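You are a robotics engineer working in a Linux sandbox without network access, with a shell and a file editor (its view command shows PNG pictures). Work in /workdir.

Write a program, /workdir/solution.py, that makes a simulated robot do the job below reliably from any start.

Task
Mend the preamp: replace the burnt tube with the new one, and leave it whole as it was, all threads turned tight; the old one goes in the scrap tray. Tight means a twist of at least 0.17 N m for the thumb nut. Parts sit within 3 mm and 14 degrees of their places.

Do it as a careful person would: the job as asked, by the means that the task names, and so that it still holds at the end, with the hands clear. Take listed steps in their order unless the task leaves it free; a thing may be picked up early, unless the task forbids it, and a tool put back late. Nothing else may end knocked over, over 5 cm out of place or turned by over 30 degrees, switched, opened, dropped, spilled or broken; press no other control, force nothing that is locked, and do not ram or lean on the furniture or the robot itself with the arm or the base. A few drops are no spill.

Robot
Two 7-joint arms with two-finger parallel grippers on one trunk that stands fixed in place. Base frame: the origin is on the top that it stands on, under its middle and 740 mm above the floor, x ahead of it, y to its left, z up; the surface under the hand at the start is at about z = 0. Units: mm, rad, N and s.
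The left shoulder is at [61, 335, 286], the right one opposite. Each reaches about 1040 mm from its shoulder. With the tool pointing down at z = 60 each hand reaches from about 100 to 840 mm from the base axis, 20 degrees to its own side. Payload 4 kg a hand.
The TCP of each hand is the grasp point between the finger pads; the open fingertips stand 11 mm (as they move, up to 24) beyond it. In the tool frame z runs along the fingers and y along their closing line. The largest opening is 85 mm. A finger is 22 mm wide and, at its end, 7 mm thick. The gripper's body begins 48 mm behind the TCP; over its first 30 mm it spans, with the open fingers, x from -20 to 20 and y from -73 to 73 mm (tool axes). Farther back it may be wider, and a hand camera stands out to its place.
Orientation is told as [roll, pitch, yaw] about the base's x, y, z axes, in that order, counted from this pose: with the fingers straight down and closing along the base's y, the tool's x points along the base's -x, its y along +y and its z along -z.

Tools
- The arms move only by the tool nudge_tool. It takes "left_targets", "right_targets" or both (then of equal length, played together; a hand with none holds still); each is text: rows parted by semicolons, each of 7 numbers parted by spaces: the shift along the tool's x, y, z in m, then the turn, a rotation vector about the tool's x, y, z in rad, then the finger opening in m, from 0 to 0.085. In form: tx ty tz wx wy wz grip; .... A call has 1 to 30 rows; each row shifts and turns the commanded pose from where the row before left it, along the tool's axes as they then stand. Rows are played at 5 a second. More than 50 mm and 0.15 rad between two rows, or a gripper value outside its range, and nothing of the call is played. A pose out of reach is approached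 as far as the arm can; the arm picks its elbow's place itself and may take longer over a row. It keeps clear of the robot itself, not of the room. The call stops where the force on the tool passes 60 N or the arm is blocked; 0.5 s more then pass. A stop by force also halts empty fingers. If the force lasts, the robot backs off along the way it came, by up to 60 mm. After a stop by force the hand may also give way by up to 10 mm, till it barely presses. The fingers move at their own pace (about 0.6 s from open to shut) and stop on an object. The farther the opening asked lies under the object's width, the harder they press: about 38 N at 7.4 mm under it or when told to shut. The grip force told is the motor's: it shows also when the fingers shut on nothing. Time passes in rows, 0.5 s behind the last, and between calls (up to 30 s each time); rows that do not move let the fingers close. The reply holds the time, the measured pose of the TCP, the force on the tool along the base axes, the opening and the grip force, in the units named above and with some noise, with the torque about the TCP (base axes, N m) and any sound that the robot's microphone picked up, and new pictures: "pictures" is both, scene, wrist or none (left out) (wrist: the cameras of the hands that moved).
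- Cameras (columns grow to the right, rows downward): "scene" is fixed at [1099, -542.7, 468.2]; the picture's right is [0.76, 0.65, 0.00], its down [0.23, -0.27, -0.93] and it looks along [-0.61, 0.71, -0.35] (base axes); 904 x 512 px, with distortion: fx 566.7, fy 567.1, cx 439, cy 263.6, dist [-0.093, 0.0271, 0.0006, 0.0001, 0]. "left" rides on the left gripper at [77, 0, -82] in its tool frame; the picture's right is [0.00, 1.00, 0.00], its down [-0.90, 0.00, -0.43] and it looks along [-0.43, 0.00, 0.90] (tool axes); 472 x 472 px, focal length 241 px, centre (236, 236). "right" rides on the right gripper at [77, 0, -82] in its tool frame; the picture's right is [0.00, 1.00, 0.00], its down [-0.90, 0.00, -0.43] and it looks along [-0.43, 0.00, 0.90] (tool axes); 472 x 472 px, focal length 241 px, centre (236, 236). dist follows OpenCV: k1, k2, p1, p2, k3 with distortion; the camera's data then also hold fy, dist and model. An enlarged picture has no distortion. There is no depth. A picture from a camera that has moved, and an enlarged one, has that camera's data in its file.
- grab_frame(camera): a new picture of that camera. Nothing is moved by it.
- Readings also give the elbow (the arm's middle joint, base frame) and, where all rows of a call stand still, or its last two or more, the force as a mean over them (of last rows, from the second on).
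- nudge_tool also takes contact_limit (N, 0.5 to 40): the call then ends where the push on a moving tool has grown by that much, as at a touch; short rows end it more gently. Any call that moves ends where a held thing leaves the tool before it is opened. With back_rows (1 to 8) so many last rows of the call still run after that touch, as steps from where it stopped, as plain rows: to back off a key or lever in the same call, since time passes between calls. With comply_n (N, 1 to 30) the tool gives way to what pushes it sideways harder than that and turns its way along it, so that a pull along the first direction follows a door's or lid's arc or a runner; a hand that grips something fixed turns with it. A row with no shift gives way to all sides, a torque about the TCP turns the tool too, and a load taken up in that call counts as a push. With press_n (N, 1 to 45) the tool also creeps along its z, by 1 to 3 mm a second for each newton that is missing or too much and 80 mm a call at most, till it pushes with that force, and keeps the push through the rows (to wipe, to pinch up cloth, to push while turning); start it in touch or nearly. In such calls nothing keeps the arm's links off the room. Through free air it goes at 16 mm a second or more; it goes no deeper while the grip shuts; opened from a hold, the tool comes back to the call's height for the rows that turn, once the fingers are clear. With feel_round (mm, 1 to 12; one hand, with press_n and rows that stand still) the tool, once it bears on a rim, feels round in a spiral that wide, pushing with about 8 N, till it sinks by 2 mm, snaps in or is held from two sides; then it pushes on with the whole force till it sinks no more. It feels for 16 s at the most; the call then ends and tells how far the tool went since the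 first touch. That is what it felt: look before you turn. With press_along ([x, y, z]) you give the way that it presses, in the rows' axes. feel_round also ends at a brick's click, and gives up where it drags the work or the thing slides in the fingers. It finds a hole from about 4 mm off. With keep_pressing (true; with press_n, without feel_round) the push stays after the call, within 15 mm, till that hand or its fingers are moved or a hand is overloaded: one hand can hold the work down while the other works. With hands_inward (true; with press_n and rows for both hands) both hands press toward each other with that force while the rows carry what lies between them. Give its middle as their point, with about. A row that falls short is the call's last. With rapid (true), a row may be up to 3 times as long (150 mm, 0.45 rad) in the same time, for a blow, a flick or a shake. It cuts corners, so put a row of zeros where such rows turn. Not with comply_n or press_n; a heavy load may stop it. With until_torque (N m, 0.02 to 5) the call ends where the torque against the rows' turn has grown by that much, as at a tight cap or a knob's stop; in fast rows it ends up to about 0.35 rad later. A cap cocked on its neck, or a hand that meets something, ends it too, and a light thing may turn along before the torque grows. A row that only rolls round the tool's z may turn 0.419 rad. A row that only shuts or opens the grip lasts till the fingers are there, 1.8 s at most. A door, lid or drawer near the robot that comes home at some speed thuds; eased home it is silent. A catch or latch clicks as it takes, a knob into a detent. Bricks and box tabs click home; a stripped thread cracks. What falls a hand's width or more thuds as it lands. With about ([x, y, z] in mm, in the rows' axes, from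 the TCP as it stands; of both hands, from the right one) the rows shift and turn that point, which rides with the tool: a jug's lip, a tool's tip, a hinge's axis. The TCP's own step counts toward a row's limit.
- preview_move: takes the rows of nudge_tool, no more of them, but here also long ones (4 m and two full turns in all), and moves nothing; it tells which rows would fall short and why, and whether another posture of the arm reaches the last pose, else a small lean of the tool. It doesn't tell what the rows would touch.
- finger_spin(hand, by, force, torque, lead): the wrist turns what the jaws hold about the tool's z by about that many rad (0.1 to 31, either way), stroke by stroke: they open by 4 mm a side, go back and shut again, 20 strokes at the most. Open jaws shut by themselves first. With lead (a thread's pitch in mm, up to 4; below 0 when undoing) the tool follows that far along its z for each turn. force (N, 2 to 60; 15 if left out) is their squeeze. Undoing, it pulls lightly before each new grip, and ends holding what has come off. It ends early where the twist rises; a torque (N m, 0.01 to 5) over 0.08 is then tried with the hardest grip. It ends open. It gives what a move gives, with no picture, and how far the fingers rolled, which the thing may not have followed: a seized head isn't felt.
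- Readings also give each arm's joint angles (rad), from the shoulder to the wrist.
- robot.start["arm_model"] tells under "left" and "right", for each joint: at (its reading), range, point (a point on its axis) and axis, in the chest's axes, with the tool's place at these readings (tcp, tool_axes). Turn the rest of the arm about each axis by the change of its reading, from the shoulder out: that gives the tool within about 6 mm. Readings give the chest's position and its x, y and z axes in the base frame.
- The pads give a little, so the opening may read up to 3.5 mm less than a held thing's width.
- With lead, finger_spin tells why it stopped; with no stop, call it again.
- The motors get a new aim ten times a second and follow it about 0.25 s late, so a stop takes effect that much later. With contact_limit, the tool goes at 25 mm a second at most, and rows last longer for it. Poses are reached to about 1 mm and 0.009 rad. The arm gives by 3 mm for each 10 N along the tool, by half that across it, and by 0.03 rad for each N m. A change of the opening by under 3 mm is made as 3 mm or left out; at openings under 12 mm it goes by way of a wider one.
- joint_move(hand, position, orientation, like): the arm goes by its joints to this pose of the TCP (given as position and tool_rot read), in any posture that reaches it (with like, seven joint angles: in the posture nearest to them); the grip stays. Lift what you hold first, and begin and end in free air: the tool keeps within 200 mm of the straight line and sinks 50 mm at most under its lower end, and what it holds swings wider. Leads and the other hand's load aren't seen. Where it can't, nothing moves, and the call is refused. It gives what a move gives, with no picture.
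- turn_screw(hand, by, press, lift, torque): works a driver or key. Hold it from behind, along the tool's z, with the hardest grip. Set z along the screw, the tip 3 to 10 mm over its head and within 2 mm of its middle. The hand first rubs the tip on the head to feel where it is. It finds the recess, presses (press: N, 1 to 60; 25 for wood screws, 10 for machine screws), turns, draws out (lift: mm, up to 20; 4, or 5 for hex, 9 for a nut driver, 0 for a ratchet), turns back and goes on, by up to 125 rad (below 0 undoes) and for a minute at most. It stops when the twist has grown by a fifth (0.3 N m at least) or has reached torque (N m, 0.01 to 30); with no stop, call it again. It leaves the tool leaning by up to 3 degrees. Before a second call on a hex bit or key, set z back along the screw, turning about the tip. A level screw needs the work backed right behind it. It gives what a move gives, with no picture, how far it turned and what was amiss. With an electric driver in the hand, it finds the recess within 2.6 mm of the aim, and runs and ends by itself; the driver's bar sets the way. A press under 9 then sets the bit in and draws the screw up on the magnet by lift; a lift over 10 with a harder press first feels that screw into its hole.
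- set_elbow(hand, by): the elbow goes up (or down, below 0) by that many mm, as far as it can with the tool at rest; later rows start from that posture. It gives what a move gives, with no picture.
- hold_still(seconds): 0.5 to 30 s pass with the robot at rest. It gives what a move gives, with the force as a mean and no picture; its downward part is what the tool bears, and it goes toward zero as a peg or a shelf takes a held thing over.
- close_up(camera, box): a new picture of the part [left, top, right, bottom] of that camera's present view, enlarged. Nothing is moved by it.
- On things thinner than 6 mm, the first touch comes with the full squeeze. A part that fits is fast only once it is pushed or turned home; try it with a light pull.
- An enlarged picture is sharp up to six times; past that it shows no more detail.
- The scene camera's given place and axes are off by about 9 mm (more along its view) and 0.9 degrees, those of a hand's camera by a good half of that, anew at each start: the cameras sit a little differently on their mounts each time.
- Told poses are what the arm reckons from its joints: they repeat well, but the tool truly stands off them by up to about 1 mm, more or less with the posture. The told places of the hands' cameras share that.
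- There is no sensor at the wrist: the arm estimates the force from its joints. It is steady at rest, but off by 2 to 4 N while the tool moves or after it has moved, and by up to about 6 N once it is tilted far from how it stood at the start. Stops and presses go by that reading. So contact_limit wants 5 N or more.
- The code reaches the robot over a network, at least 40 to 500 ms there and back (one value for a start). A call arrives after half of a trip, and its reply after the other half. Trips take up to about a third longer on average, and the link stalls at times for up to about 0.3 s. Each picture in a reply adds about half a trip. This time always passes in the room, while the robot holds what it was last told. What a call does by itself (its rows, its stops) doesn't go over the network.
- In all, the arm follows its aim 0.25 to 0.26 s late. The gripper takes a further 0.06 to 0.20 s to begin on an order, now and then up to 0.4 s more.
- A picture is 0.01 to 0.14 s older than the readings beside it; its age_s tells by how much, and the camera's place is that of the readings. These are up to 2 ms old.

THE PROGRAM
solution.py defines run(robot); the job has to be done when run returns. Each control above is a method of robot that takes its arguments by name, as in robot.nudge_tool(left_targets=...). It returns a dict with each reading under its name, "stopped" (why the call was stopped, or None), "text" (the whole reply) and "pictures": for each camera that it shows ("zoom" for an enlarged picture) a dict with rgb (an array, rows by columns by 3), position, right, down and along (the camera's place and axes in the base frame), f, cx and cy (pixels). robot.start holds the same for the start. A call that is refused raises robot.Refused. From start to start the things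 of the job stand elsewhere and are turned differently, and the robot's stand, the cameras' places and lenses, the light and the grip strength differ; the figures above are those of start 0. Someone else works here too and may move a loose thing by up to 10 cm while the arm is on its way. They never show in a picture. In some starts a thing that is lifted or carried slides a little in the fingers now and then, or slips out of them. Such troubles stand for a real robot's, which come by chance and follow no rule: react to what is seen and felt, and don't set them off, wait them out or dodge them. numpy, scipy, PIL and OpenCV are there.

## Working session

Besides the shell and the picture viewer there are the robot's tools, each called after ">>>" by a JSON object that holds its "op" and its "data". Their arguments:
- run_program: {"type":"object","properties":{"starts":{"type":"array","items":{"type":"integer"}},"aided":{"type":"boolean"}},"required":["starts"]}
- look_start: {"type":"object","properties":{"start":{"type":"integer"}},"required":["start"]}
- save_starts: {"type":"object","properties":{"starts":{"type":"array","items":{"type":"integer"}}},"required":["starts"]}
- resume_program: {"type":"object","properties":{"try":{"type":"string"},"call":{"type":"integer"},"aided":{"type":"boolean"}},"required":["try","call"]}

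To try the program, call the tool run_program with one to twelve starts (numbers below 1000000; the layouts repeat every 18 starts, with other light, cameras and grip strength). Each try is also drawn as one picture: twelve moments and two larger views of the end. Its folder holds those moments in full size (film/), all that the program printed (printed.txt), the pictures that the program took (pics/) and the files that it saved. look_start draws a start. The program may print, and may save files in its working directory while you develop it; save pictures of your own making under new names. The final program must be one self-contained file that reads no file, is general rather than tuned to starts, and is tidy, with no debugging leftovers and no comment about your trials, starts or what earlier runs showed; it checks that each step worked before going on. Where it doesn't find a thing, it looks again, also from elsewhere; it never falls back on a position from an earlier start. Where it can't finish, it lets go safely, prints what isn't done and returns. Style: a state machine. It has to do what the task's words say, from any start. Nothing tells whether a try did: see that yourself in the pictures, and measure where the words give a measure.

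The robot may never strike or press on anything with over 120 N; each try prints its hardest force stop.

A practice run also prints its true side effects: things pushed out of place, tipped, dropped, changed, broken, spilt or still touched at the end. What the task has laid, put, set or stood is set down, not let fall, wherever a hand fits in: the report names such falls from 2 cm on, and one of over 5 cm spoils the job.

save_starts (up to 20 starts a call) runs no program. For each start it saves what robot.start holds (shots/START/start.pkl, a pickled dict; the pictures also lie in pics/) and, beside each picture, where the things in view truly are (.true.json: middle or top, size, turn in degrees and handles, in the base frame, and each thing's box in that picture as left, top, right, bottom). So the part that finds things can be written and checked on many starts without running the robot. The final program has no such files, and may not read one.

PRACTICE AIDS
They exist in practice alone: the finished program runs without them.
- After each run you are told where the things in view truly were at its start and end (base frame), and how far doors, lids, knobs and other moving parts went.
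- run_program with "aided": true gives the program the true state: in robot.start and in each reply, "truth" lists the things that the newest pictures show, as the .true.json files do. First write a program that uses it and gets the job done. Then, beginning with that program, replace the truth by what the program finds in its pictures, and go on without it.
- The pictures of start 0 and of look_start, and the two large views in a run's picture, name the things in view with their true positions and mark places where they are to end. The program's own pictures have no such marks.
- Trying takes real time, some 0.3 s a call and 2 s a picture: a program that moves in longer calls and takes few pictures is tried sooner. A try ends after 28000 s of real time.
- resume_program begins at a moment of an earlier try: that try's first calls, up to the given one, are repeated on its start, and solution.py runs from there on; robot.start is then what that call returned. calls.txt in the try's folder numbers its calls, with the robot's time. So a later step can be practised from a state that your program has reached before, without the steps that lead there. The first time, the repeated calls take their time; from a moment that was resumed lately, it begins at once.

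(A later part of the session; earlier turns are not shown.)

```bash
cd /workdir/dev && cat arm.py bench.py
```

```text
# ---------------------------------------------------------------- the arms

class Trouble(Exception):
    """A step did not work out; the state machine picks up from where things now are."""


Posture = collections.namedtuple("Posture", "stretch bend roll lean forearm")


class Rig:
    """The robot, its newest readings and what it has heard."""

    def __init__(self, robot):
        self.robot, self.readings, self.sounds = robot, dict(robot.start), []
        self.arms = [Arm(self, "right", -1.0), Arm(self, "left", 1.0)]

    def call(self, name, **arguments):
        try:
            reply = getattr(self.robot, name)(**arguments)
        except self.robot.Refused as refusal:
            for arm in self.arms:
                arm.aim = arm.tool
            raise Trouble(f"{name} was refused: {refusal}") from refusal
        self.readings.update(reply)
        self.sounds += re.findall("pop|snap", str(reply.get("heard", "")))
        return reply

    def listen(self):
        """The pops and snaps of tubes leaving and taking their sockets since it was last asked."""
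        sounds, self.sounds = self.sounds, []
        return sounds


class Arm:
    UPPER, FORE, HAND = 421.0, 314.5, 310.0

    def __init__(self, rig, side, sign):
        self.rig, self.side, self.sign = rig, side, sign
        self.shoulder = vec(61.0, 335.0 * sign, 286.0)
        self.home = Frame((520.0, 490.0 * sign, 350.0), hand_down(0.0))
        self.lens = rig.readings["pictures"][side]
        self.mount, self.gain = np.zeros(6), np.ones(3)
        self.aim, self.grip = self.tool, min(85.0, self.opening)
        self.load = self.hold = self.target = None

    def read(self, name):
        return self.rig.readings[self.side + "_" + name]

    @property
    def tool(self):
        return Frame(self.read("position"), Rotation.from_euler("xyz", self.read("tool_rot")).as_matrix() @ DOWN)

    @property
    def opening(self):
        return self.read("opening")

    def carrying(self, place):
        """The tool's pose that has the load at this place."""
        return place @ self.hold.inverse()

    # Reach

    def posture(self, pose):
        """How the arm stands at this pose with its elbow up."""
        span = pose(0, 0, -self.HAND) - self.shoulder
        stretch = np.linalg.norm(span)
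        cosine = (self.FORE ** 2 + stretch ** 2 - self.UPPER ** 2) / (2 * self.FORE * stretch)
        fore = turn(unit(np.cross(UP, span)) * math.acos(np.clip(cosine, -1, 1))) @ unit(span)
        hinge = np.cross(fore, pose.R[:, 2])
        roll = self.sign * math.atan2(-hinge @ pose.R[:, 0], -hinge @ pose.R[:, 1])
        lean = (span - self.FORE * fore) @ heading(bearing(span)) / self.UPPER
        return Posture(stretch, math.acos(np.clip(fore @ pose.R[:, 2], -1, 1)), roll, lean, fore)

    def ease(self, *poses, passing=False):
        """How far the hardest of these poses lies within reach, roughly in mm.

        A pose to work at also keeps off the wrist's stop and off an upright upper arm.
        """
        margins = []
        for stretch, bend, roll, lean, _ in map(self.posture, poses):
            margins += [722 - stretch, stretch - 280, 200 * (1.97 - bend), 200 * (bend - 0.25)]
            margins += [] if passing else [200 * (2.95 - abs(roll)), 200 * (lean - 0.1)]
        return min(margins)

    def raised(self, pose, height):
        """The pose lifted toward this height as far as the arm reaches, drawn in a little if need be."""
        for lift in np.arange(height - pose.p[2], 0, -10.0):
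            lifted = pose.lifted(lift)
            inward = 1.2 * max(self.posture(lifted).stretch - 720, 0)
            lifted.p -= inward * heading(bearing(pose.p - self.shoulder))
            if inward < 6 + 0.25 * lift and self.ease(lifted, passing=True) > 0:
                return lifted
        return pose

    def vantage(self, point, distance, roll=0.0):
        """A pose that points at a place from above, leaning no more than the reach asks."""
        away = bearing(point - self.shoulder)
        for lean in np.arange(0, 1.0, 0.15):
            R = turn(lean * np.cross(heading(away), UP)) @ hand_down(away + roll)
            pose = Frame(point - distance * R[:, 2], R)
            if self.ease(pose) > 10:
                break
        return pose

    def room(self, pose, opening, boxes, extra=None):
        """The least gap between these boxes and the hand, the forearm and extra points of the tool."""
        points = hand_points(round(opening))
        if extra is not None:
            points = np.vstack([points, extra])
        slack = 0.04 * np.linalg.norm(points - vec(0, 0, 20), axis=1)
        forearm = pose(0, 0, -self.HAND) - np.outer([0, 80, 160, 240], self.posture(pose).forearm)
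        points, slack = np.vstack([pose.out(points), forearm]), np.append(slack, [70] * 4)
        return min((box.distance(points) - slack).min() for box in boxes)

    # Rows

    def path(self, start, goal, step=35.0, arc=0.14):
        """Poses along a straight line, rolling the way round that spares the wrist's stop."""
        relative = start.R.T @ goal.R
        swing = np.cross(UP, relative[:, 2])
        swing *= math.acos(np.clip(relative[2, 2], -1, 1)) / max(np.linalg.norm(swing), 1e-9)
        twist = rotvec(turn(-swing) @ relative)[2]

        def between(share):
            return Frame(start.p + share * (goal.p - start.p), start.R @ turn(share * swing) @ yawed(share * twist))

        at_start = np.linalg.norm(rotvec(start.R.T @ self.tool.R)) < 0.3
        roll = self.read("joint angles")[6] if at_start else 0.0
        for share in np.linspace(0, 1, 9):
            roll += wrap(self.posture(between(share)).roll - roll)
        if abs(roll) > math.pi + 0.1:
            twist -= self.sign * math.copysign(2 * math.pi, roll)
        count = math.ceil(max(np.linalg.norm(goal.p - start.p) / step,
                              math.hypot(np.linalg.norm(swing), twist) / arc, 1))
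        return [between(k / count) for k in range(1, count + 1)]

    def row(self, pose):
        """One row toward a pose, rounded as the robot rounds it; the aim follows."""
        shift, spin = np.round(self.aim.into(pose.p), 1), np.round(rotvec(self.aim.R.T @ pose.R), 3)
        self.aim = self.aim.moved(shift, spin)
        return "%.4f %.4f %.4f %.3f %.3f %.3f %.4f" % (*(shift / 1000), *spin, self.grip / 1000)

    def line(self, goal, step=35.0, arc=0.14):
        return [self.row(pose) for pose in self.path(self.aim, goal, step, arc)]

    def rest(self, count=1, grip=None):
        self.grip = self.grip if grip is None else grip
        return [self.row(self.aim) for _ in range(count)]

    def play(self, rows, **options):
        """Plays rows and tells why they were stopped, if they were."""
        stopped = None
        while rows and not stopped:
            targets = {self.side + "_targets": "; ".join(rows[:30])}
            stopped, rows = self.rig.call("nudge_tool", **targets, **options)["stopped"], rows[30:]
        if stopped:
            self.aim = self.tool
        if self.load and abs(self.opening - self.load.width) > 4.5:
            lost, self.load = self.load, None
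            lost.frame, lost.status = self.tool @ self.hold, "lost"
            raise Trouble(f"the {lost.name} has left the fingers")
        return stopped

    # Moves

    def move(self, *poses, step=35.0):
        """Goes through free air and comes to rest; a second go takes out the drift of a long way."""
        for way, drift, slack in ((poses, 1.8, 15.0), (poses[-1:], 4.0, 4.0)):
            stopped = self.play([row for pose in way for row in self.line(pose, step)] + self.rest(1))
            off = self.tool.inverse() @ poses[-1]
            miss = max(np.linalg.norm(off.p), 100 * np.linalg.norm(rotvec(off.R)))
            if not stopped and miss < drift:
                return
            self.aim = self.tool
            if stopped or miss > slack:
                break
        raise Trouble(f"the {self.side} hand did not get to its pose: {stopped or 'it fell short'}")

    def contorted(self):
        """Whether the shoulder has swung into a posture that would soon meet a stop."""
        swing, lean, twist = self.read("joint angles")[:3]
        return lean < 0 or max(abs(swing), abs(twist)) > 1.75

    def unwind(self):
        """Rises clear of everything and goes home by the joints, into the plain elbow-up posture."""
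        self.aim = self.tool
        self.play(self.line(self.raised(self.aim, 400.0)) + self.rest(1))
        self.rig.call("joint_move", hand=self.side, position=self.home.lifted(50).p.tolist(),
                      orientation=[0.0, 0.0, math.pi], like=[-0.33, 0.6, 0.0, 0.9, 0.0, 1.6, 0.33])
        self.aim = self.tool
        self.move(self.home)

    def settle(self, pose, tolerance=0.4):
        """Goes to a pose near by and trims off what the joints' friction leaves."""
        self.move(pose, step=10.0)
        for _ in range(4):
            off = pose.p - self.tool.p
            if np.hypot(*off[:2]) < tolerance:
                break
            self.play(self.line(Frame(self.aim.p + at_height(off, 0), self.aim.R)) + self.rest(1))

    def feel(self, height, limit=7.0, step=1.5):
        """Goes straight up or down by this much, and tells whether something was in the way."""
        return bool(self.play(self.line(self.aim.lifted(height), step), contact_limit=limit))

        self.play(self.rest(1, opening) + self.rest(1))

    def seize(self, thing, target=None):
        """Shuts the fingers on a thing where it was last seen; with a target it is only to be set down there."""
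        before = self.grip
        self.set_grip(max(thing.width - 12, 0))
        if abs(self.opening - thing.width) > 3.5:
            self.set_grip(before)
            raise Trouble(f"the fingers did not shut on the {thing.name}")
        hold = self.tool.inverse() @ thing.frame
        hold.p[1] -= thing.middle(hold)[1]
        self.load, self.hold, self.target = thing, hold, target
        thing.frame, thing.status = None, "held"

    def release(self, opening, status):
        thing, self.load = self.load, None
        thing.frame, thing.status = self.tool @ self.hold, status
        self.set_grip(opening)

    # Pictures

    def view(self, picture):
        return View(picture, self.tool, self.opening, self.mount, self.gain)

    def look(self, point=None, radius=None):
        """A picture from this hand: all of it, or the part within a radius of a place."""
        if point is None:
            return self.view(self.rig.call("grab_frame", camera=self.side)["pictures"][self.side])
        whole = self.view(self.lens)
        size = min(whole.image.shape[:2])
        half = int(np.clip(radius * whole.scale(point), size / 12 + 1, size / 2))
        left, top = np.clip(whole.project(point) - half, 0, size - 2 * half).astype(int).tolist()
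        box = [left, top, left + 2 * half, top + 2 * half]
        return self.view(self.rig.call("close_up", camera=self.side, box=box)["pictures"]["zoom"])


# ---------------------------------------------------------------- looking, planning and carrying

class Bench:
    """What is known of the things on the bench, and the means to find and move them."""

    def __init__(self, robot):
        self.rig = Rig(robot)
        self.arms = self.rig.arms
        self.preamp, self.block, self.tray = Preamp("preamp"), Block("tube holder"), Tray("scrap tray")
        self.cage = Cage("cage", "fitted")
        self.nuts = [Nut("right thumb nut", "tight", -1), Nut("left thumb nut", "tight", 1)]
        self.new, self.good = Tube("new tube", "loose"), Tube("good tube", "plugged")
        self.old = BurntTube("burnt tube", "plugged")
        self.things = [self.preamp, self.block, self.tray, self.cage, self.new, self.good, self.old] + self.nuts
        self.station = None

    # Obstacles

    def boxes(self, *ignored):
        return [box for thing in self.things if thing.frame and thing.status != "lost" and thing not in ignored
                for box in thing.boxes(thing.frame)]

    def furniture(self, sunk=0.0):
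        """The table, the work board and the leaflet that leans behind it."""
        table = Box(ORIGIN, (-2000, -2000, -100), (2000, 2000, -sunk))
        if self.station is None:
            return [table, Box(ORIGIN, (-2000, -2000, 0), (2000, 2000, 270))]
        return [table, Box(self.station, (-165, -260, -50), (175, 280, BOARD_TOP - sunk)),
                Box(self.station.moved((-205, 10, 0), (0, -0.5, 0)), (-60, -215, -30), (0, 215, 305))]

    def obstacles(self, *ignored):
        studs = [Stud.boxes(self.preamp.stud(side))[0] for side in (-1, 1) if self.preamp.frame]
        return self.furniture(2.5) + self.boxes(*ignored) + studs

    def floor(self, point):
        """The height of what a small thing would lie on at this place."""
        boxes = self.furniture()[:2] + [thing.boxes(thing.frame)[0] for thing in (self.preamp, self.tray) if thing.frame]
        tops = [box.frame(0, 0, box.high[2])[2] for box in boxes]
        return max(top for box, top in zip(boxes, tops) if box.distance(at_height(point, top - 1)) < 0)

    # Moving about

    def margin(self, arm, pose, opening, boxes, extra=None, lift=40.0):
        """How comfortable a working pose is; below zero it cannot be taken."""
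        ease = arm.ease(pose, pose.lifted(lift))
        if ease < 0:
            return ease - 50
        room = arm.room(pose, opening, boxes, extra)
        return 4 * min(room, 4.5) + (0.3 * min(ease, 50) if room > 0 else 0)

    def travel(self, arm, goal, grip=None):
        """Takes a hand up, across and down to a pose, as low as is safe, with the other hand at home."""
        for other in self.arms:
            if other is not arm and np.linalg.norm(other.aim.p - other.home.p) > 10:
                self.fly(other, other.home)
        self.fly(arm, goal, grip)

    def fly(self, arm, goal, grip=None):
        if arm.contorted() and not arm.load:
            arm.unwind()
        grip = arm.grip if grip is None else grip
        opening = arm.opening if arm.load else grip
        extra = np.vstack([arm.load.points(arm.hold) + slide * UP for slide in (0, 10)]) if arm.load else None
        boxes, routes = self.obstacles(), []
        for height in np.arange(min(arm.aim.p[2], goal.p[2]), 440, 12.0):
            up, over = arm.raised(arm.aim, height), arm.raised(goal, height)
            poses = [up] + arm.path(up, over, 20.0)
            room = min(arm.room(pose, opening, boxes, extra) for pose in poses)
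            routes.append((min(room, arm.ease(*poses, passing=True) + 15), -height, up, over))
            if routes[-1][0] > 6:
                break
        margin, _, up, over = max(routes, key=lambda route: route[:2])
        if margin < 0:
            raise Trouble(f"there is no free way for the {arm.side} hand")
        if grip != arm.grip and up is not arm.aim:
            arm.move(up)
        arm.grip = grip
        arm.move(up, over, goal)

    def nearest_arm(self, point):
        """The arm at work if it reaches a place well, else the one that reaches it better."""
        def merit(arm):
            above = Frame(point + 130 * UP, hand_down(bearing(point - arm.shoulder)))
            return arm.ease(above) + 60 * (np.linalg.norm(arm.aim.p - arm.home.p) > 10)
        return max(self.arms, key=merit)

    def hover(self, arm, point, distance, roll=0.0, aside=0.0):
        """Brings the open hand's camera over a place."""
        boxes = self.obstacles()
        for extra in np.arange(0, 300, 15.0):
            pose = arm.vantage(point, distance + extra, roll).moved((aside, 0, 0))
            if arm.room(pose, 85, boxes) > 10:
                break
        self.travel(arm, pose, 85.0)

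    # Looking

    def locate(self, thing, views, guess, spread, reaches, about=None):
        """Fits a thing's outline near a guess; spread allows shifts and turns along the axes of about."""
        about = about or guess
        local, spread, others = about.inverse() @ guess, np.array(spread, float), self.boxes(thing)
        free = np.eye(6)[spread > 0]

        def place(values):
            return about.moved(*(values @ free).reshape(2, 3)) @ local

        values, share = fit(views, lambda values, view: thing.edges(view, place(values)).behind(view, others),
                            np.zeros(len(free)), spread[spread > 0], reaches)
        return place(values), share

    def best_fit(self, thing, view, guesses, spread, about=None):
        """Fits from the first guess, which is the likeliest, and unless that is good from the best of the others."""
        others = self.boxes(thing)

        def merit(frame, reach=thing.reaches[-1]):
            return support(view, thing.edges(view, frame).behind(view, others), reach) / view.scale(frame.p)

        fits = [self.locate(thing, [view], guesses[0], spread, thing.reaches, about)]
        if fits[0][1] < thing.good_share:
            for guess in sorted(guesses[1:], key=lambda guess: -merit(guess, 3.0))[:14]:
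                fits.append(self.locate(thing, [view], guess, spread, thing.reaches, about))
        merits = [merit(frame) for frame, _ in fits]
        merits[0] += 0.15 * abs(merits[0])
        return fits[int(np.argmax(merits))]

    def candidates(self, thing, view, near, radius, count):
        """Free places near a point where a picture shows something like the thing at rest, best first."""
        found, others = [], self.boxes(thing)
        pitch = thing.grain * np.clip(radius / 100, 1 / 3, 1)
        for floor in thing.floors:
            for spot, score in search([view], thing.pattern(floor), near, radius, pitch, thing.turns,
                                      others + self.furniture()[2:], 6):
                frame = thing.resting(spot, self.floor)
                inside = thing.middle(frame) + 0.6 * (thing.points(frame, 6.0) - thing.middle(frame))
                free = thing is self.tray or all(box.distance(inside).min() > -1 for box in others)
                on_table = self.station.into(spot.p)[0] < 215
                if score > thing.least_score and abs(self.floor(spot.p) - floor) < 20 and free and on_table:
                    found.append((score, frame))
        return [frame for _, frame in sorted(found, key=lambda entry: -entry[0])][:count]

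    def recognise(self, thing, view, near, radius=25.0):
        """Fixes a thing's place if this close picture shows it near a point."""
        for guess in self.candidates(thing, view, near, radius, 1):
            frame, share = self.best_fit(thing, view, thing.variants(guess), thing.spread)
            if share > thing.least_share:
                thing.frame = frame
                return True
        return False

    def attempt(self, action, *arguments):
        """Tells whether an action worked."""
        try:
            action(*arguments)
            return True
        except Trouble as trouble:
            print(f"{action.__name__}: {trouble}")
            return False

    def look_down(self, point, distance, roll=0.0):
        """Brings a camera over a place; gives its arm, or None if neither gets there."""
        for arm in sorted(self.arms, key=lambda arm: arm is not self.nearest_arm(point)):
            if not arm.load and self.attempt(self.hover, arm, point, distance, roll):
                return arm
        return None

    def find(self, thing, near):
        """Looks for a thing round a place and then all over the bench; gives the close picture of it."""
        before, thing.frame = thing.frame, None
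        spots = [(0, -200), (0, 200), (110, 0), (0, -420), (0, 420), (-130, -150), (-130, 150), (170, -300), (170, 300)]
        spots = sorted((self.station(u, v, 20) for u, v in spots), key=lambda spot: np.linalg.norm(spot - near))
        try:
            for index, spot in enumerate([at_height(near, 20)] + spots):
                arm = self.look_down(spot, thing.survey_height, (0.0, 0.9, -0.9)[index % 3])
                for guess in self.candidates(thing, arm.look(), spot, 240, 2) if arm else []:
                    middle = thing.middle(guess)
                    arm = self.look_down(middle, 1.8 * thing.size)
                    view = arm and arm.look(middle, thing.size + 15)
                    if view and self.recognise(thing, view, middle):
                        return view
            raise Trouble(f"the {thing.name} is nowhere to be seen")
        finally:
            thing.frame = thing.frame or before

    def see_preamp(self, view, reaches=(8, 5, 3, 1.5, 1, 0.7)):
        """Follows the preamp, which creeps under the work, with all that is mounted on it."""
        before = self.preamp.frame
        frame, share = self.locate(self.preamp, [view], before, (3, 3, 0, 0, 0, 0.02), reaches)
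        if share < 0.45:
            self.preamp.status = "lost"
            raise Trouble("the preamp is not where it was")
        self.shift_preamp(frame)

    def shift_preamp(self, frame):
        shift = frame @ self.preamp.frame.inverse()
        for thing in self.things[3:]:
            if thing.frame and self.floor(thing.frame.p) == DECK:
                thing.frame = shift @ thing.frame
        self.preamp.frame = frame

    def see_load(self, arm, view):
        """Measures how the held thing sits in the fingers, as it may have slid."""
        thing = arm.load
        slides = [(0, 0, 0), *itertools.product(range(-15, 16, 5), range(-4, 21, 4), thing.tilts)]
        guesses = [view.tool.moved((x, 0, z), (0, tilt, 0)) @ arm.hold for x, z, tilt in slides]
        frame, share = self.best_fit(thing, view, guesses, thing.play, view.tool)
        if share > thing.least_share:
            arm.hold = view.tool.inverse() @ frame

    def see_nut_on_stud(self, arm, nut, height, doubt):
        """Measures a nut together with the chassis and the cage under it; gives its top's height."""
        start = self.preamp.frame.moved((0, nut.side * STUD_SPAN, 0))
        view = arm.look(start(0, nut.side * 8, 72), 52)

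        def places(values):
            stud = start.moved((*values[:2], 0), (0, 0, values[2]))
            preamp = stud.moved((0, -nut.side * STUD_SPAN, 0))
            return preamp, preamp.moved((*values[3:5], DECK)), stud.lifted(values[5])

        def outline(values, view):
            preamp, cage, top = places(values)
            return Edges.joined(self.preamp.edges(view, preamp).behind(view, self.cage.boxes(cage) + nut.boxes(top)),
                                self.cage.edges(view, cage).behind(view, nut.boxes(top)), nut.edges(view, top))

        values, _ = fit([view], outline, [0, 0, 0, 0, 0, height], [3, 3, 0.015, 0.5, 0.5, doubt],
                        (6, 4, 2.5, 1.5, 1, 0.6, 0.4))
        preamp, cage, top = places(values)
        if self.locate(nut, [view], top, (0.2, 0.2, 0, 0, 0, 0), (0.5,))[1] < nut.least_share:
            raise Trouble(f"the {nut.name} is not seen on its stud")
        self.shift_preamp(preamp)
        self.cage.frame, nut.frame = cage, top
        return values[5]

    # Carrying

    def descend(self, arm, pose, slack=3.0):
        """Lowers the open hand round a thing, feeling its way."""
        arm.settle(pose.lifted(arm.aim.p[2] - pose.p[2]), 0.5)
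        arm.feel(pose.p[2] - arm.aim.p[2], limit=9.0, step=4.0)
        if arm.tool.p[2] > pose.p[2] + slack:
            arm.move(pose.lifted(45))
            raise Trouble("something is in the way of the fingers")

    def lower(self, arm, places, clearance, slack, tolerance=0.4):
        """Feels the load down at one place after another, until it bears no higher than the slack allows."""
        for place in places:
            pose = arm.carrying(place)
            arm.settle(pose.lifted(clearance), tolerance)
            arm.feel(pose.p[2] - 6 - arm.aim.p[2])
            if arm.tool.p[2] < pose.p[2] + slack:
                return
            self.rise(arm, 4)
        self.rise(arm, 25)
        raise Trouble(f"the {arm.load.name} does not go down into its place")

    def rise(self, arm, height):
        arm.move(arm.raised(arm.aim, arm.aim.p[2] + height), step=12.0)

    def plan_carry(self, thing, slants, sources, targets):
        """The best arm, side grasp, first frame and last frame to take a thing from one place to another."""
        boxes, plans = self.obstacles(thing), []
        for arm, (drawback, grasp) in itertools.product(self.arms, thing.grasps(slants)):
            ends = []
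            for frames in (sources, targets):
                margins = [self.margin(arm, (frame @ grasp).lifted(1), thing.gap, boxes) for frame in frames]
                ends.append((max(margins), frames[int(np.argmax(margins))]))
                if ends[-1][0] < 0:
                    break
            margins = [margin for margin, _ in ends]
            merit = min(margins) + 0.1 * sum(margins) - drawback
            plans.append((merit - 100 * (min(margins) < 0), arm, grasp, ends[0][1], ends[-1][1]))
        merit, *plan = max(plans, key=lambda entry: entry[0])
        return plan if merit > -50 else None
```

```bash
cd /workdir/dev && sed -n 1,330p job.py
```

```text
# ---------------------------------------------------------------- the job

SWING, NUT_GRIP, NUT_HOLD = 0.6, 12.0, 9.5
PATIENCE, MOST_STEPS, PROOF_TWIST = 4, 120, 0.24
SEATED = DECK + FLANGE + NUT_HEIGHT
STROKE_RISE = 2 * SWING / (2 * math.pi)


class Job(Bench):
    """The state machine: each state is one checked step, and next_state reads what is still to do."""

    def __init__(self, robot):
        super().__init__(robot)
        self.surveyed, self.first_sight, self.burnt_side = False, True, None

    def next_state(self):
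        if not self.surveyed:
            return self.survey,
        if "pop" in self.rig.listen():
            for tube in (self.new, self.good):
                tube.status = "unseated" if tube.status == "plugged" else tube.status
        inside = self.old.status == "plugged" or self.new.status != "plugged" or self.good.status != "plugged"
        if self.preamp.status == "lost":
            return self.refind_preamp,
        for arm in self.arms:
            if arm.load and arm.target:
                return self.set_down, arm
            if arm.load in self.nuts:
                return (self.park_nut if inside or self.cage.status != "fitted" else self.start_nut), arm
            if arm.load is self.cage:
                return (self.park_cage if inside else self.fit_cage), arm
            if arm.load is self.old:
                return self.scrap_old_tube, arm
            if arm.load is self.new:
                return self.plug_new_tube, arm
        for thing, state in zip([self.cage, self.new, self.old] + self.nuts,
                                [self.refind_cage] + [self.refind_tube] * 2 + [self.refind_nut] * 2):
            if thing.status == "lost":
                return state, thing
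        if self.old.status == "loose":
            return self.fetch_old_tube,
        if self.new.status == "loose":
            return self.fetch_new_tube,
        for nut in self.nuts:
            if nut.status == "loose":
                return self.fetch_nut, nut
        if inside:
            for nut in self.nuts:
                if nut.status in ("tight", "threaded"):
                    return self.unscrew_nut, nut
            if self.cage.status == "fitted":
                return self.take_cage,
            if self.old.status == "plugged":
                return self.pull_old_tube,
            if self.new.status == "standing":
                return self.take_new_tube,
            return self.press_tube, self.new if self.new.status == "unseated" else self.good
        if self.cage.status == "parked":
            return self.take_cage,
        for nut in self.nuts:
            if nut.status != "tight":
                return (self.screw_nut if nut.status == "threaded" else self.take_nut), nut
        return None

    def run(self):
        setbacks = collections.Counter()
        for _ in range(MOST_STEPS):
            step = self.next_state()
            if step is None or setbacks[step] > PATIENCE:
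                break
            setbacks[step] += not self.attempt(*step)
        for arm in sorted(self.arms, key=lambda arm: not arm.load):
            if arm.load and not self.attempt(self.put_away, arm) and arm.load:
                self.attempt(self.let_go, arm)
            self.attempt(self.fly, arm, arm.home) or self.attempt(arm.unwind)
        self.report()

    def report(self):
        wanted = {self.old: "scrapped", self.new: "plugged", self.good: "plugged", self.cage: "fitted",
                  self.nuts[0]: "tight", self.nuts[1]: "tight"}
        left = [f"the {thing.name} is {thing.status}, not {status}" for thing, status in wanted.items()
                if thing.status != status]
        print("Not done: " + "; ".join(left) + "." if left else "The preamp is mended.")

    # Getting to know the bench

    def survey(self):
        views = [arm.view(arm.lens) for arm in self.arms]
        for arm in self.arms:
            arm.unwind()
        self.station = None
        for arm in self.arms + [None]:
            frame, score = search(views, self.preamp.pattern(0), vec(500, 0, 0), 350, 10, self.preamp.turns)[0]
            if score > 0.4 and self.first_sight or arm is None:
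                break
            self.travel(arm, Frame((470, 120 * arm.sign, 400), hand_down(-0.6 * arm.sign)), 85.0)
            views.append(arm.look())
        self.first_sight = False
        self.mount_on(frame)
        self.station = frame
        views = [view for arm in self.arms[::-1] for view in self.calibrate(arm)]
        self.station = self.preamp.frame
        for thing, side in ((self.block, -1), (self.tray, 1)):
            near = self.station(0, 205 * side, 20)
            around = near + circle(0.7 * thing.size, 0.0, 12)
            views.sort(key=lambda view: np.linalg.norm(view.eye - near) - 900 * view.shows(around, self.boxes()).mean())
            if not any(self.recognise(thing, view, near, 110) for view in views):
                self.find(thing, near)
        self.surveyed = True

    def mount_on(self, frame):
        """Places the preamp with its cage and nuts."""
        self.preamp.frame, self.cage.frame = frame, frame.lifted(DECK)
        for nut in self.nuts:
            nut.frame = frame.moved((0, nut.side * STUD_SPAN, SEATED))

    def calibrate(self, arm):
        """Finds how a hand's camera sits on its mount, from three looks at the preamp."""
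        start, views = self.preamp.frame, []
        for roll, distance in ((1.1, 220), (0, 150), (-1.1, 150)):
            self.hover(arm, start(-20, 60 * arm.sign, 70), distance, roll * arm.sign)
            views.append(arm.look())

        def outline(values, view):
            view.place(values[:6])
            self.mount_on(start.moved((*values[6:8], 0), (0, 0, values[8])))
            return Edges.joined(*(thing.edges(view, thing.frame).behind(view, self.boxes(thing))
                                  for thing in [self.preamp, self.cage] + self.nuts))

        values, share = np.zeros(9), 0.0
        for shift in near_by(ORIGIN, 14.0) + near_by(ORIGIN, 26.0, 0.5) + near_by(ORIGIN, 7.0):
            found = fit(views, outline, np.r_[np.zeros(6), values[6:] + shift.p],
                        (5, 5, 8, 0.007, 0.007, 0.007, 12, 12, 0.07), (18, 14, 10, 10, 7, 7, 4, 4, 2.5, 1.5, 1, 1))
            values, share = max((values, share), found, key=lambda entry: entry[1])
            if share > 0.85:
                break
        for view in views:
            outline(values, view)
        if share < 0.68:
            raise Trouble("the preamp's outline does not fit")
        arm.mount, around = values[:6], self.preamp.frame.out(border((-150, -155), (95, 155), BOARD_TOP, 15.0))
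        board = np.vstack([view.colours(around)[view.shows(around, self.boxes())] for view in views])
        gain = BOARD_COLOUR / np.median(board, axis=0)
        arm.gain[:] = gain / np.prod(gain) ** (1 / 3)
        return views

    def refind_preamp(self):
        """Looks for the preamp from above, with a free hand, when a close look has missed it."""
        middle = self.preamp.frame(-30, 0, DECK)
        arm = min(self.arms, key=lambda arm: (arm.load is not None, np.linalg.norm(middle - arm.shoulder)))
        self.hover(arm, middle, 260)
        view = arm.look()
        guess, _ = search([view], self.preamp.pattern(0), middle, 160, 8, self.preamp.turns)[0]
        frame, share = self.locate(self.preamp, [view], guess, (10, 10, 0, 0, 0, 0.06), (16, 12, 8, 5, 3, 1.5, 1))
        if share < 0.45:
            raise Trouble("the preamp is not to be seen")
        self.shift_preamp(frame)
        self.preamp.status = None

    # Giving up

    def put_away(self, arm):
        if arm.load is self.new and not arm.target:
            arm.target = level(*self.block.frame.p, (arm.aim @ arm.hold).yaw)
        if arm.target:
            self.set_down(arm)
        elif arm.load in self.nuts:
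            self.park_nut(arm)
        elif arm.load is self.cage:
            self.park_cage(arm)
        else:
            self.let_go(arm)

    def let_go(self, arm):
        """Lowers the load until it bears on something, and opens the hand there."""
        arm.feel(20 - arm.aim.p[2], step=4.0)
        arm.release(arm.load.width + 10, "loose")
        self.rise(arm, 50)

    # Things that lie about

    @staticmethod
    def round_about(frame):
        return [frame.moved((0, 0, 0), (0, 0, angle)) for angle in np.radians(np.arange(0, 360, 20))]

    def free_spots(self, thing):
        """Places on the board with room all round them for a thing, the nearest to it first."""
        spots = [self.station(u, v, BOARD_TOP) for u, v in
                 ((110, -190), (-95, -195), (115, -90), (115, 20), (115, 130), (125, 200), (-115, 190))]
        free = [spot for spot in spots if min(box.distance(spot) for box in self.boxes(thing)) > thing.size / 2 + 28]
        return sorted(free or spots, key=lambda spot: np.linalg.norm(spot - thing.frame.p))

    def fetch_new_tube(self):
        """Picks up the lying tube so as to stand it in the holder, or failing that to lay it more handily."""
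        tube = self.new
        view = self.find(tube, tube.middle(tube.frame) if tube.frame else self.block.frame.p)
        beds = [lying(*(spot + BASE_RADIUS * UP), self.station.yaw + k * math.pi / 2)
                for spot in self.free_spots(tube) for k in range(4)]
        plan = (self.plan_carry(tube, [1.3, 1.05, 1.57], [tube.frame], self.round_about(self.block.frame))
                or self.plan_carry(tube, [1.57, 1.3, 1.85, 1.05], [tube.frame], beds))
        self.pick_up(tube, plan, view)

    def fetch_old_tube(self):
        tube = self.old
        view = self.find(tube, tube.middle(tube.frame))
        arm = self.pick_up(tube, self.plan_carry(tube, [1.57, 1.3, 1.85, 1.05], [tube.frame], self.tray_beds()), view)
        arm.target = None

    def fetch_nut(self, nut):
        """Picks up a stray nut so as to set it down upright, or else a quarter turn nearer to that."""
        view = self.find(nut, nut.middle(nut.frame))
        sources, boxes = self.round_about(nut.frame), self.obstacles(nut)
        upright, sideways, inverted = ([nut.tipped(spot, tilt, yaw) for spot in self.free_spots(nut)[:2]
                                        for yaw in np.radians(np.arange(0, 360, 30))] for tilt in (0, 1.57, math.pi))

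        def handiness(bed):
            return max(self.margin(arm, (bed @ grasp).lifted(1), nut.gap, boxes)
                       for arm in self.arms for _, grasp in nut.grasps([0.95, 0.6]))

        plan = (self.plan_carry(nut, [0.0, 0.95, 0.6], sources, upright)
                or self.plan_carry(nut, [2.2, 2.55, 1.57, 1.2, 1.9], sources, sorted(sideways, key=handiness)[-14:])
                or self.plan_carry(nut, [math.pi], sources, inverted))
        self.pick_up(nut, plan, view)

    def pick_up(self, thing, plan, first_view):
        if plan is None:
            raise Trouble(f"the fingers find no room round the {thing.name}")
        arm, grasp, source, target = plan
        self.travel(arm, (source @ grasp).lifted(40), thing.gap + 10)
        view = arm.look(thing.middle(source), thing.size + 5)
        frame, share = self.locate(thing, [view], source, thing.spread, thing.reaches)
        if share < 0.42 or np.linalg.norm(thing.middle(frame) - thing.middle(source)) > 7:
            raise Trouble(f"the {thing.name} is no longer where it was seen")
        both, share = self.locate(thing, [first_view, view], frame, (4, 4, 4, 0.1, 0.1, 0), thing.reaches[2:])
        thing.frame, arm.grip = both if share > 0.42 else frame, thing.gap
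        self.descend(arm, thing.frame @ grasp)
        arm.seize(thing, target)
        self.rise(arm, 16)
        return arm

    def set_down(self, arm):
        thing, target = arm.load, arm.target
        standing = thing is self.new and target.R[2, 2] > 0.5
        self.travel(arm, arm.carrying(target).lifted(30))
        self.see_load(arm, arm.look(thing.middle(arm.tool @ arm.hold), thing.size + 10))
        self.lower(arm, near_by(target, 5.0, arm.aim.yaw), 18 if standing else 8, 6.0, 0.8)
        arm.release(thing.gap + 5, "standing" if standing else "loose" if thing is self.new else "lost")
        self.rise(arm, 70)

    def refind_tube(self, tube):
        """Finds out whether a tube that has left the fingers stands in its socket or the holder, or lies."""
        near = tube.middle(tube.frame)
        seats = [(self.block.frame, "standing")] if tube is self.new else []
        if self.burnt_side:
            seats.append((self.preamp.socket(self.burnt_side), "unseated" if tube is self.new else "plugged"))
        self.clear_hands()
        for seat, status in seats:
            if np.hypot(*(seat.p - near)[:2]) < 40:
                arm = self.nearest_arm(seat.p)
                self.hover(arm, tube.middle(seat), 95, aside=30)
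                view = arm.look(tube.middle(seat), 60)
                frame, share = self.best_fit(tube, view, near_by(seat, 5.0) + [seat.lifted(10)], (3, 3, 3, 0.05, 0.05, 0))
                if share > tube.least_share:
                    tube.frame, tube.status = frame, status
                    return
        tube.status = "missing" if tube is self.old else "lost"
        self.find(tube, near)
        in_tray = (abs(self.tray.frame.into(tube.middle(tube.frame))) < (55, 40, 25)).all()
        tube.status = "scrapped" if in_tray and tube is self.old else "loose"

    def clear_hands(self):
        """Draws a hand that has lost its load straight up out of the way."""
        for arm in self.arms:
            if arm.aim.p[2] < 260:
                self.rise(arm, 45)

    # Thumb nuts

    def nut_pose(self, nut, height, roll=0.0):
        """The tool over a stud with its camera away from the cage, to grip a nut whose top is this high."""
        stud = self.preamp.stud(nut.side)
        return Frame(at_height(stud.p, height + NUT_GRIP), hand_down(stud.yaw + nut.side * math.pi / 2 + roll))

    def nut_arm(self, nut):
        poses = [self.nut_pose(nut, height, roll) for height in (SEATED, SEATED + 45) for roll in (-SWING, 0, SWING)]
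        return max(self.arms, key=lambda arm: arm.ease(*poses))

    def reach_nut(self, nut, height, doubt):
        """Brings the open fingers round a nut on its stud; gives the arm and the nut's height."""
        arm = self.nut_arm(nut)
        self.travel(arm, self.nut_pose(nut, height + 22), NUT_GAP + 4)
        self.see_preamp(arm.look(), (8, 5, 3, 1.5))
        height = self.see_nut_on_stud(arm, nut, height, doubt)
        arm.grip = NUT_GAP
        self.descend(arm, self.nut_pose(nut, height))
        return arm, height

    def strokes(self, arm, nut, height, way, count):
        """Turns a nut off (way 1) or on (-1) by short strokes that keep clear of the cage; ends gripping it."""
        for first in range(0, count, 3):
            rows = []
            for _ in range(min(3, count - first)):
                rows += arm.rest(1, NUT_GAP) + arm.line(self.nut_pose(nut, height, -way * SWING), arc=0.41)
                rows += arm.rest(1) + arm.rest(1, 0.0)
                height = max(height + way * STROKE_RISE, SEATED)
                rows += arm.line(self.nut_pose(nut, height, way * SWING), arc=0.41) + arm.rest(1)
            if arm.play(rows) or abs(arm.opening - nut.width) > 2:
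                arm.set_grip(NUT_GAP)
                self.rise(arm, 25)
                raise Trouble(f"the {nut.name} could not be turned")
        return height

    def check_nut(self, arm, nut, height):
        """Lets go of a nut on its stud and measures its height."""
        arm.set_grip(NUT_GAP)
        arm.play(arm.line(self.nut_pose(nut, height), arc=0.41) + arm.rest(2))
        return self.see_nut_on_stud(arm, nut, height, 1.5)

    def unscrew_nut(self, nut):
        arm, height = self.reach_nut(nut, nut.frame.p[2], 0.3 if nut.status == "tight" else 1.5)
        nut.status = "threaded"
        for _ in range(14):
            count = int(np.clip(math.ceil((SEATED + 5.8 - height) / STROKE_RISE), 3, 12))
            height = self.check_nut(arm, nut, self.strokes(arm, nut, height, 1, count))
            if height > SEATED + 4.5:
                pose = self.nut_pose(nut, height + NUT_HOLD - NUT_GRIP)
                arm.settle(pose, 0.6)
                arm.seize(nut)
```

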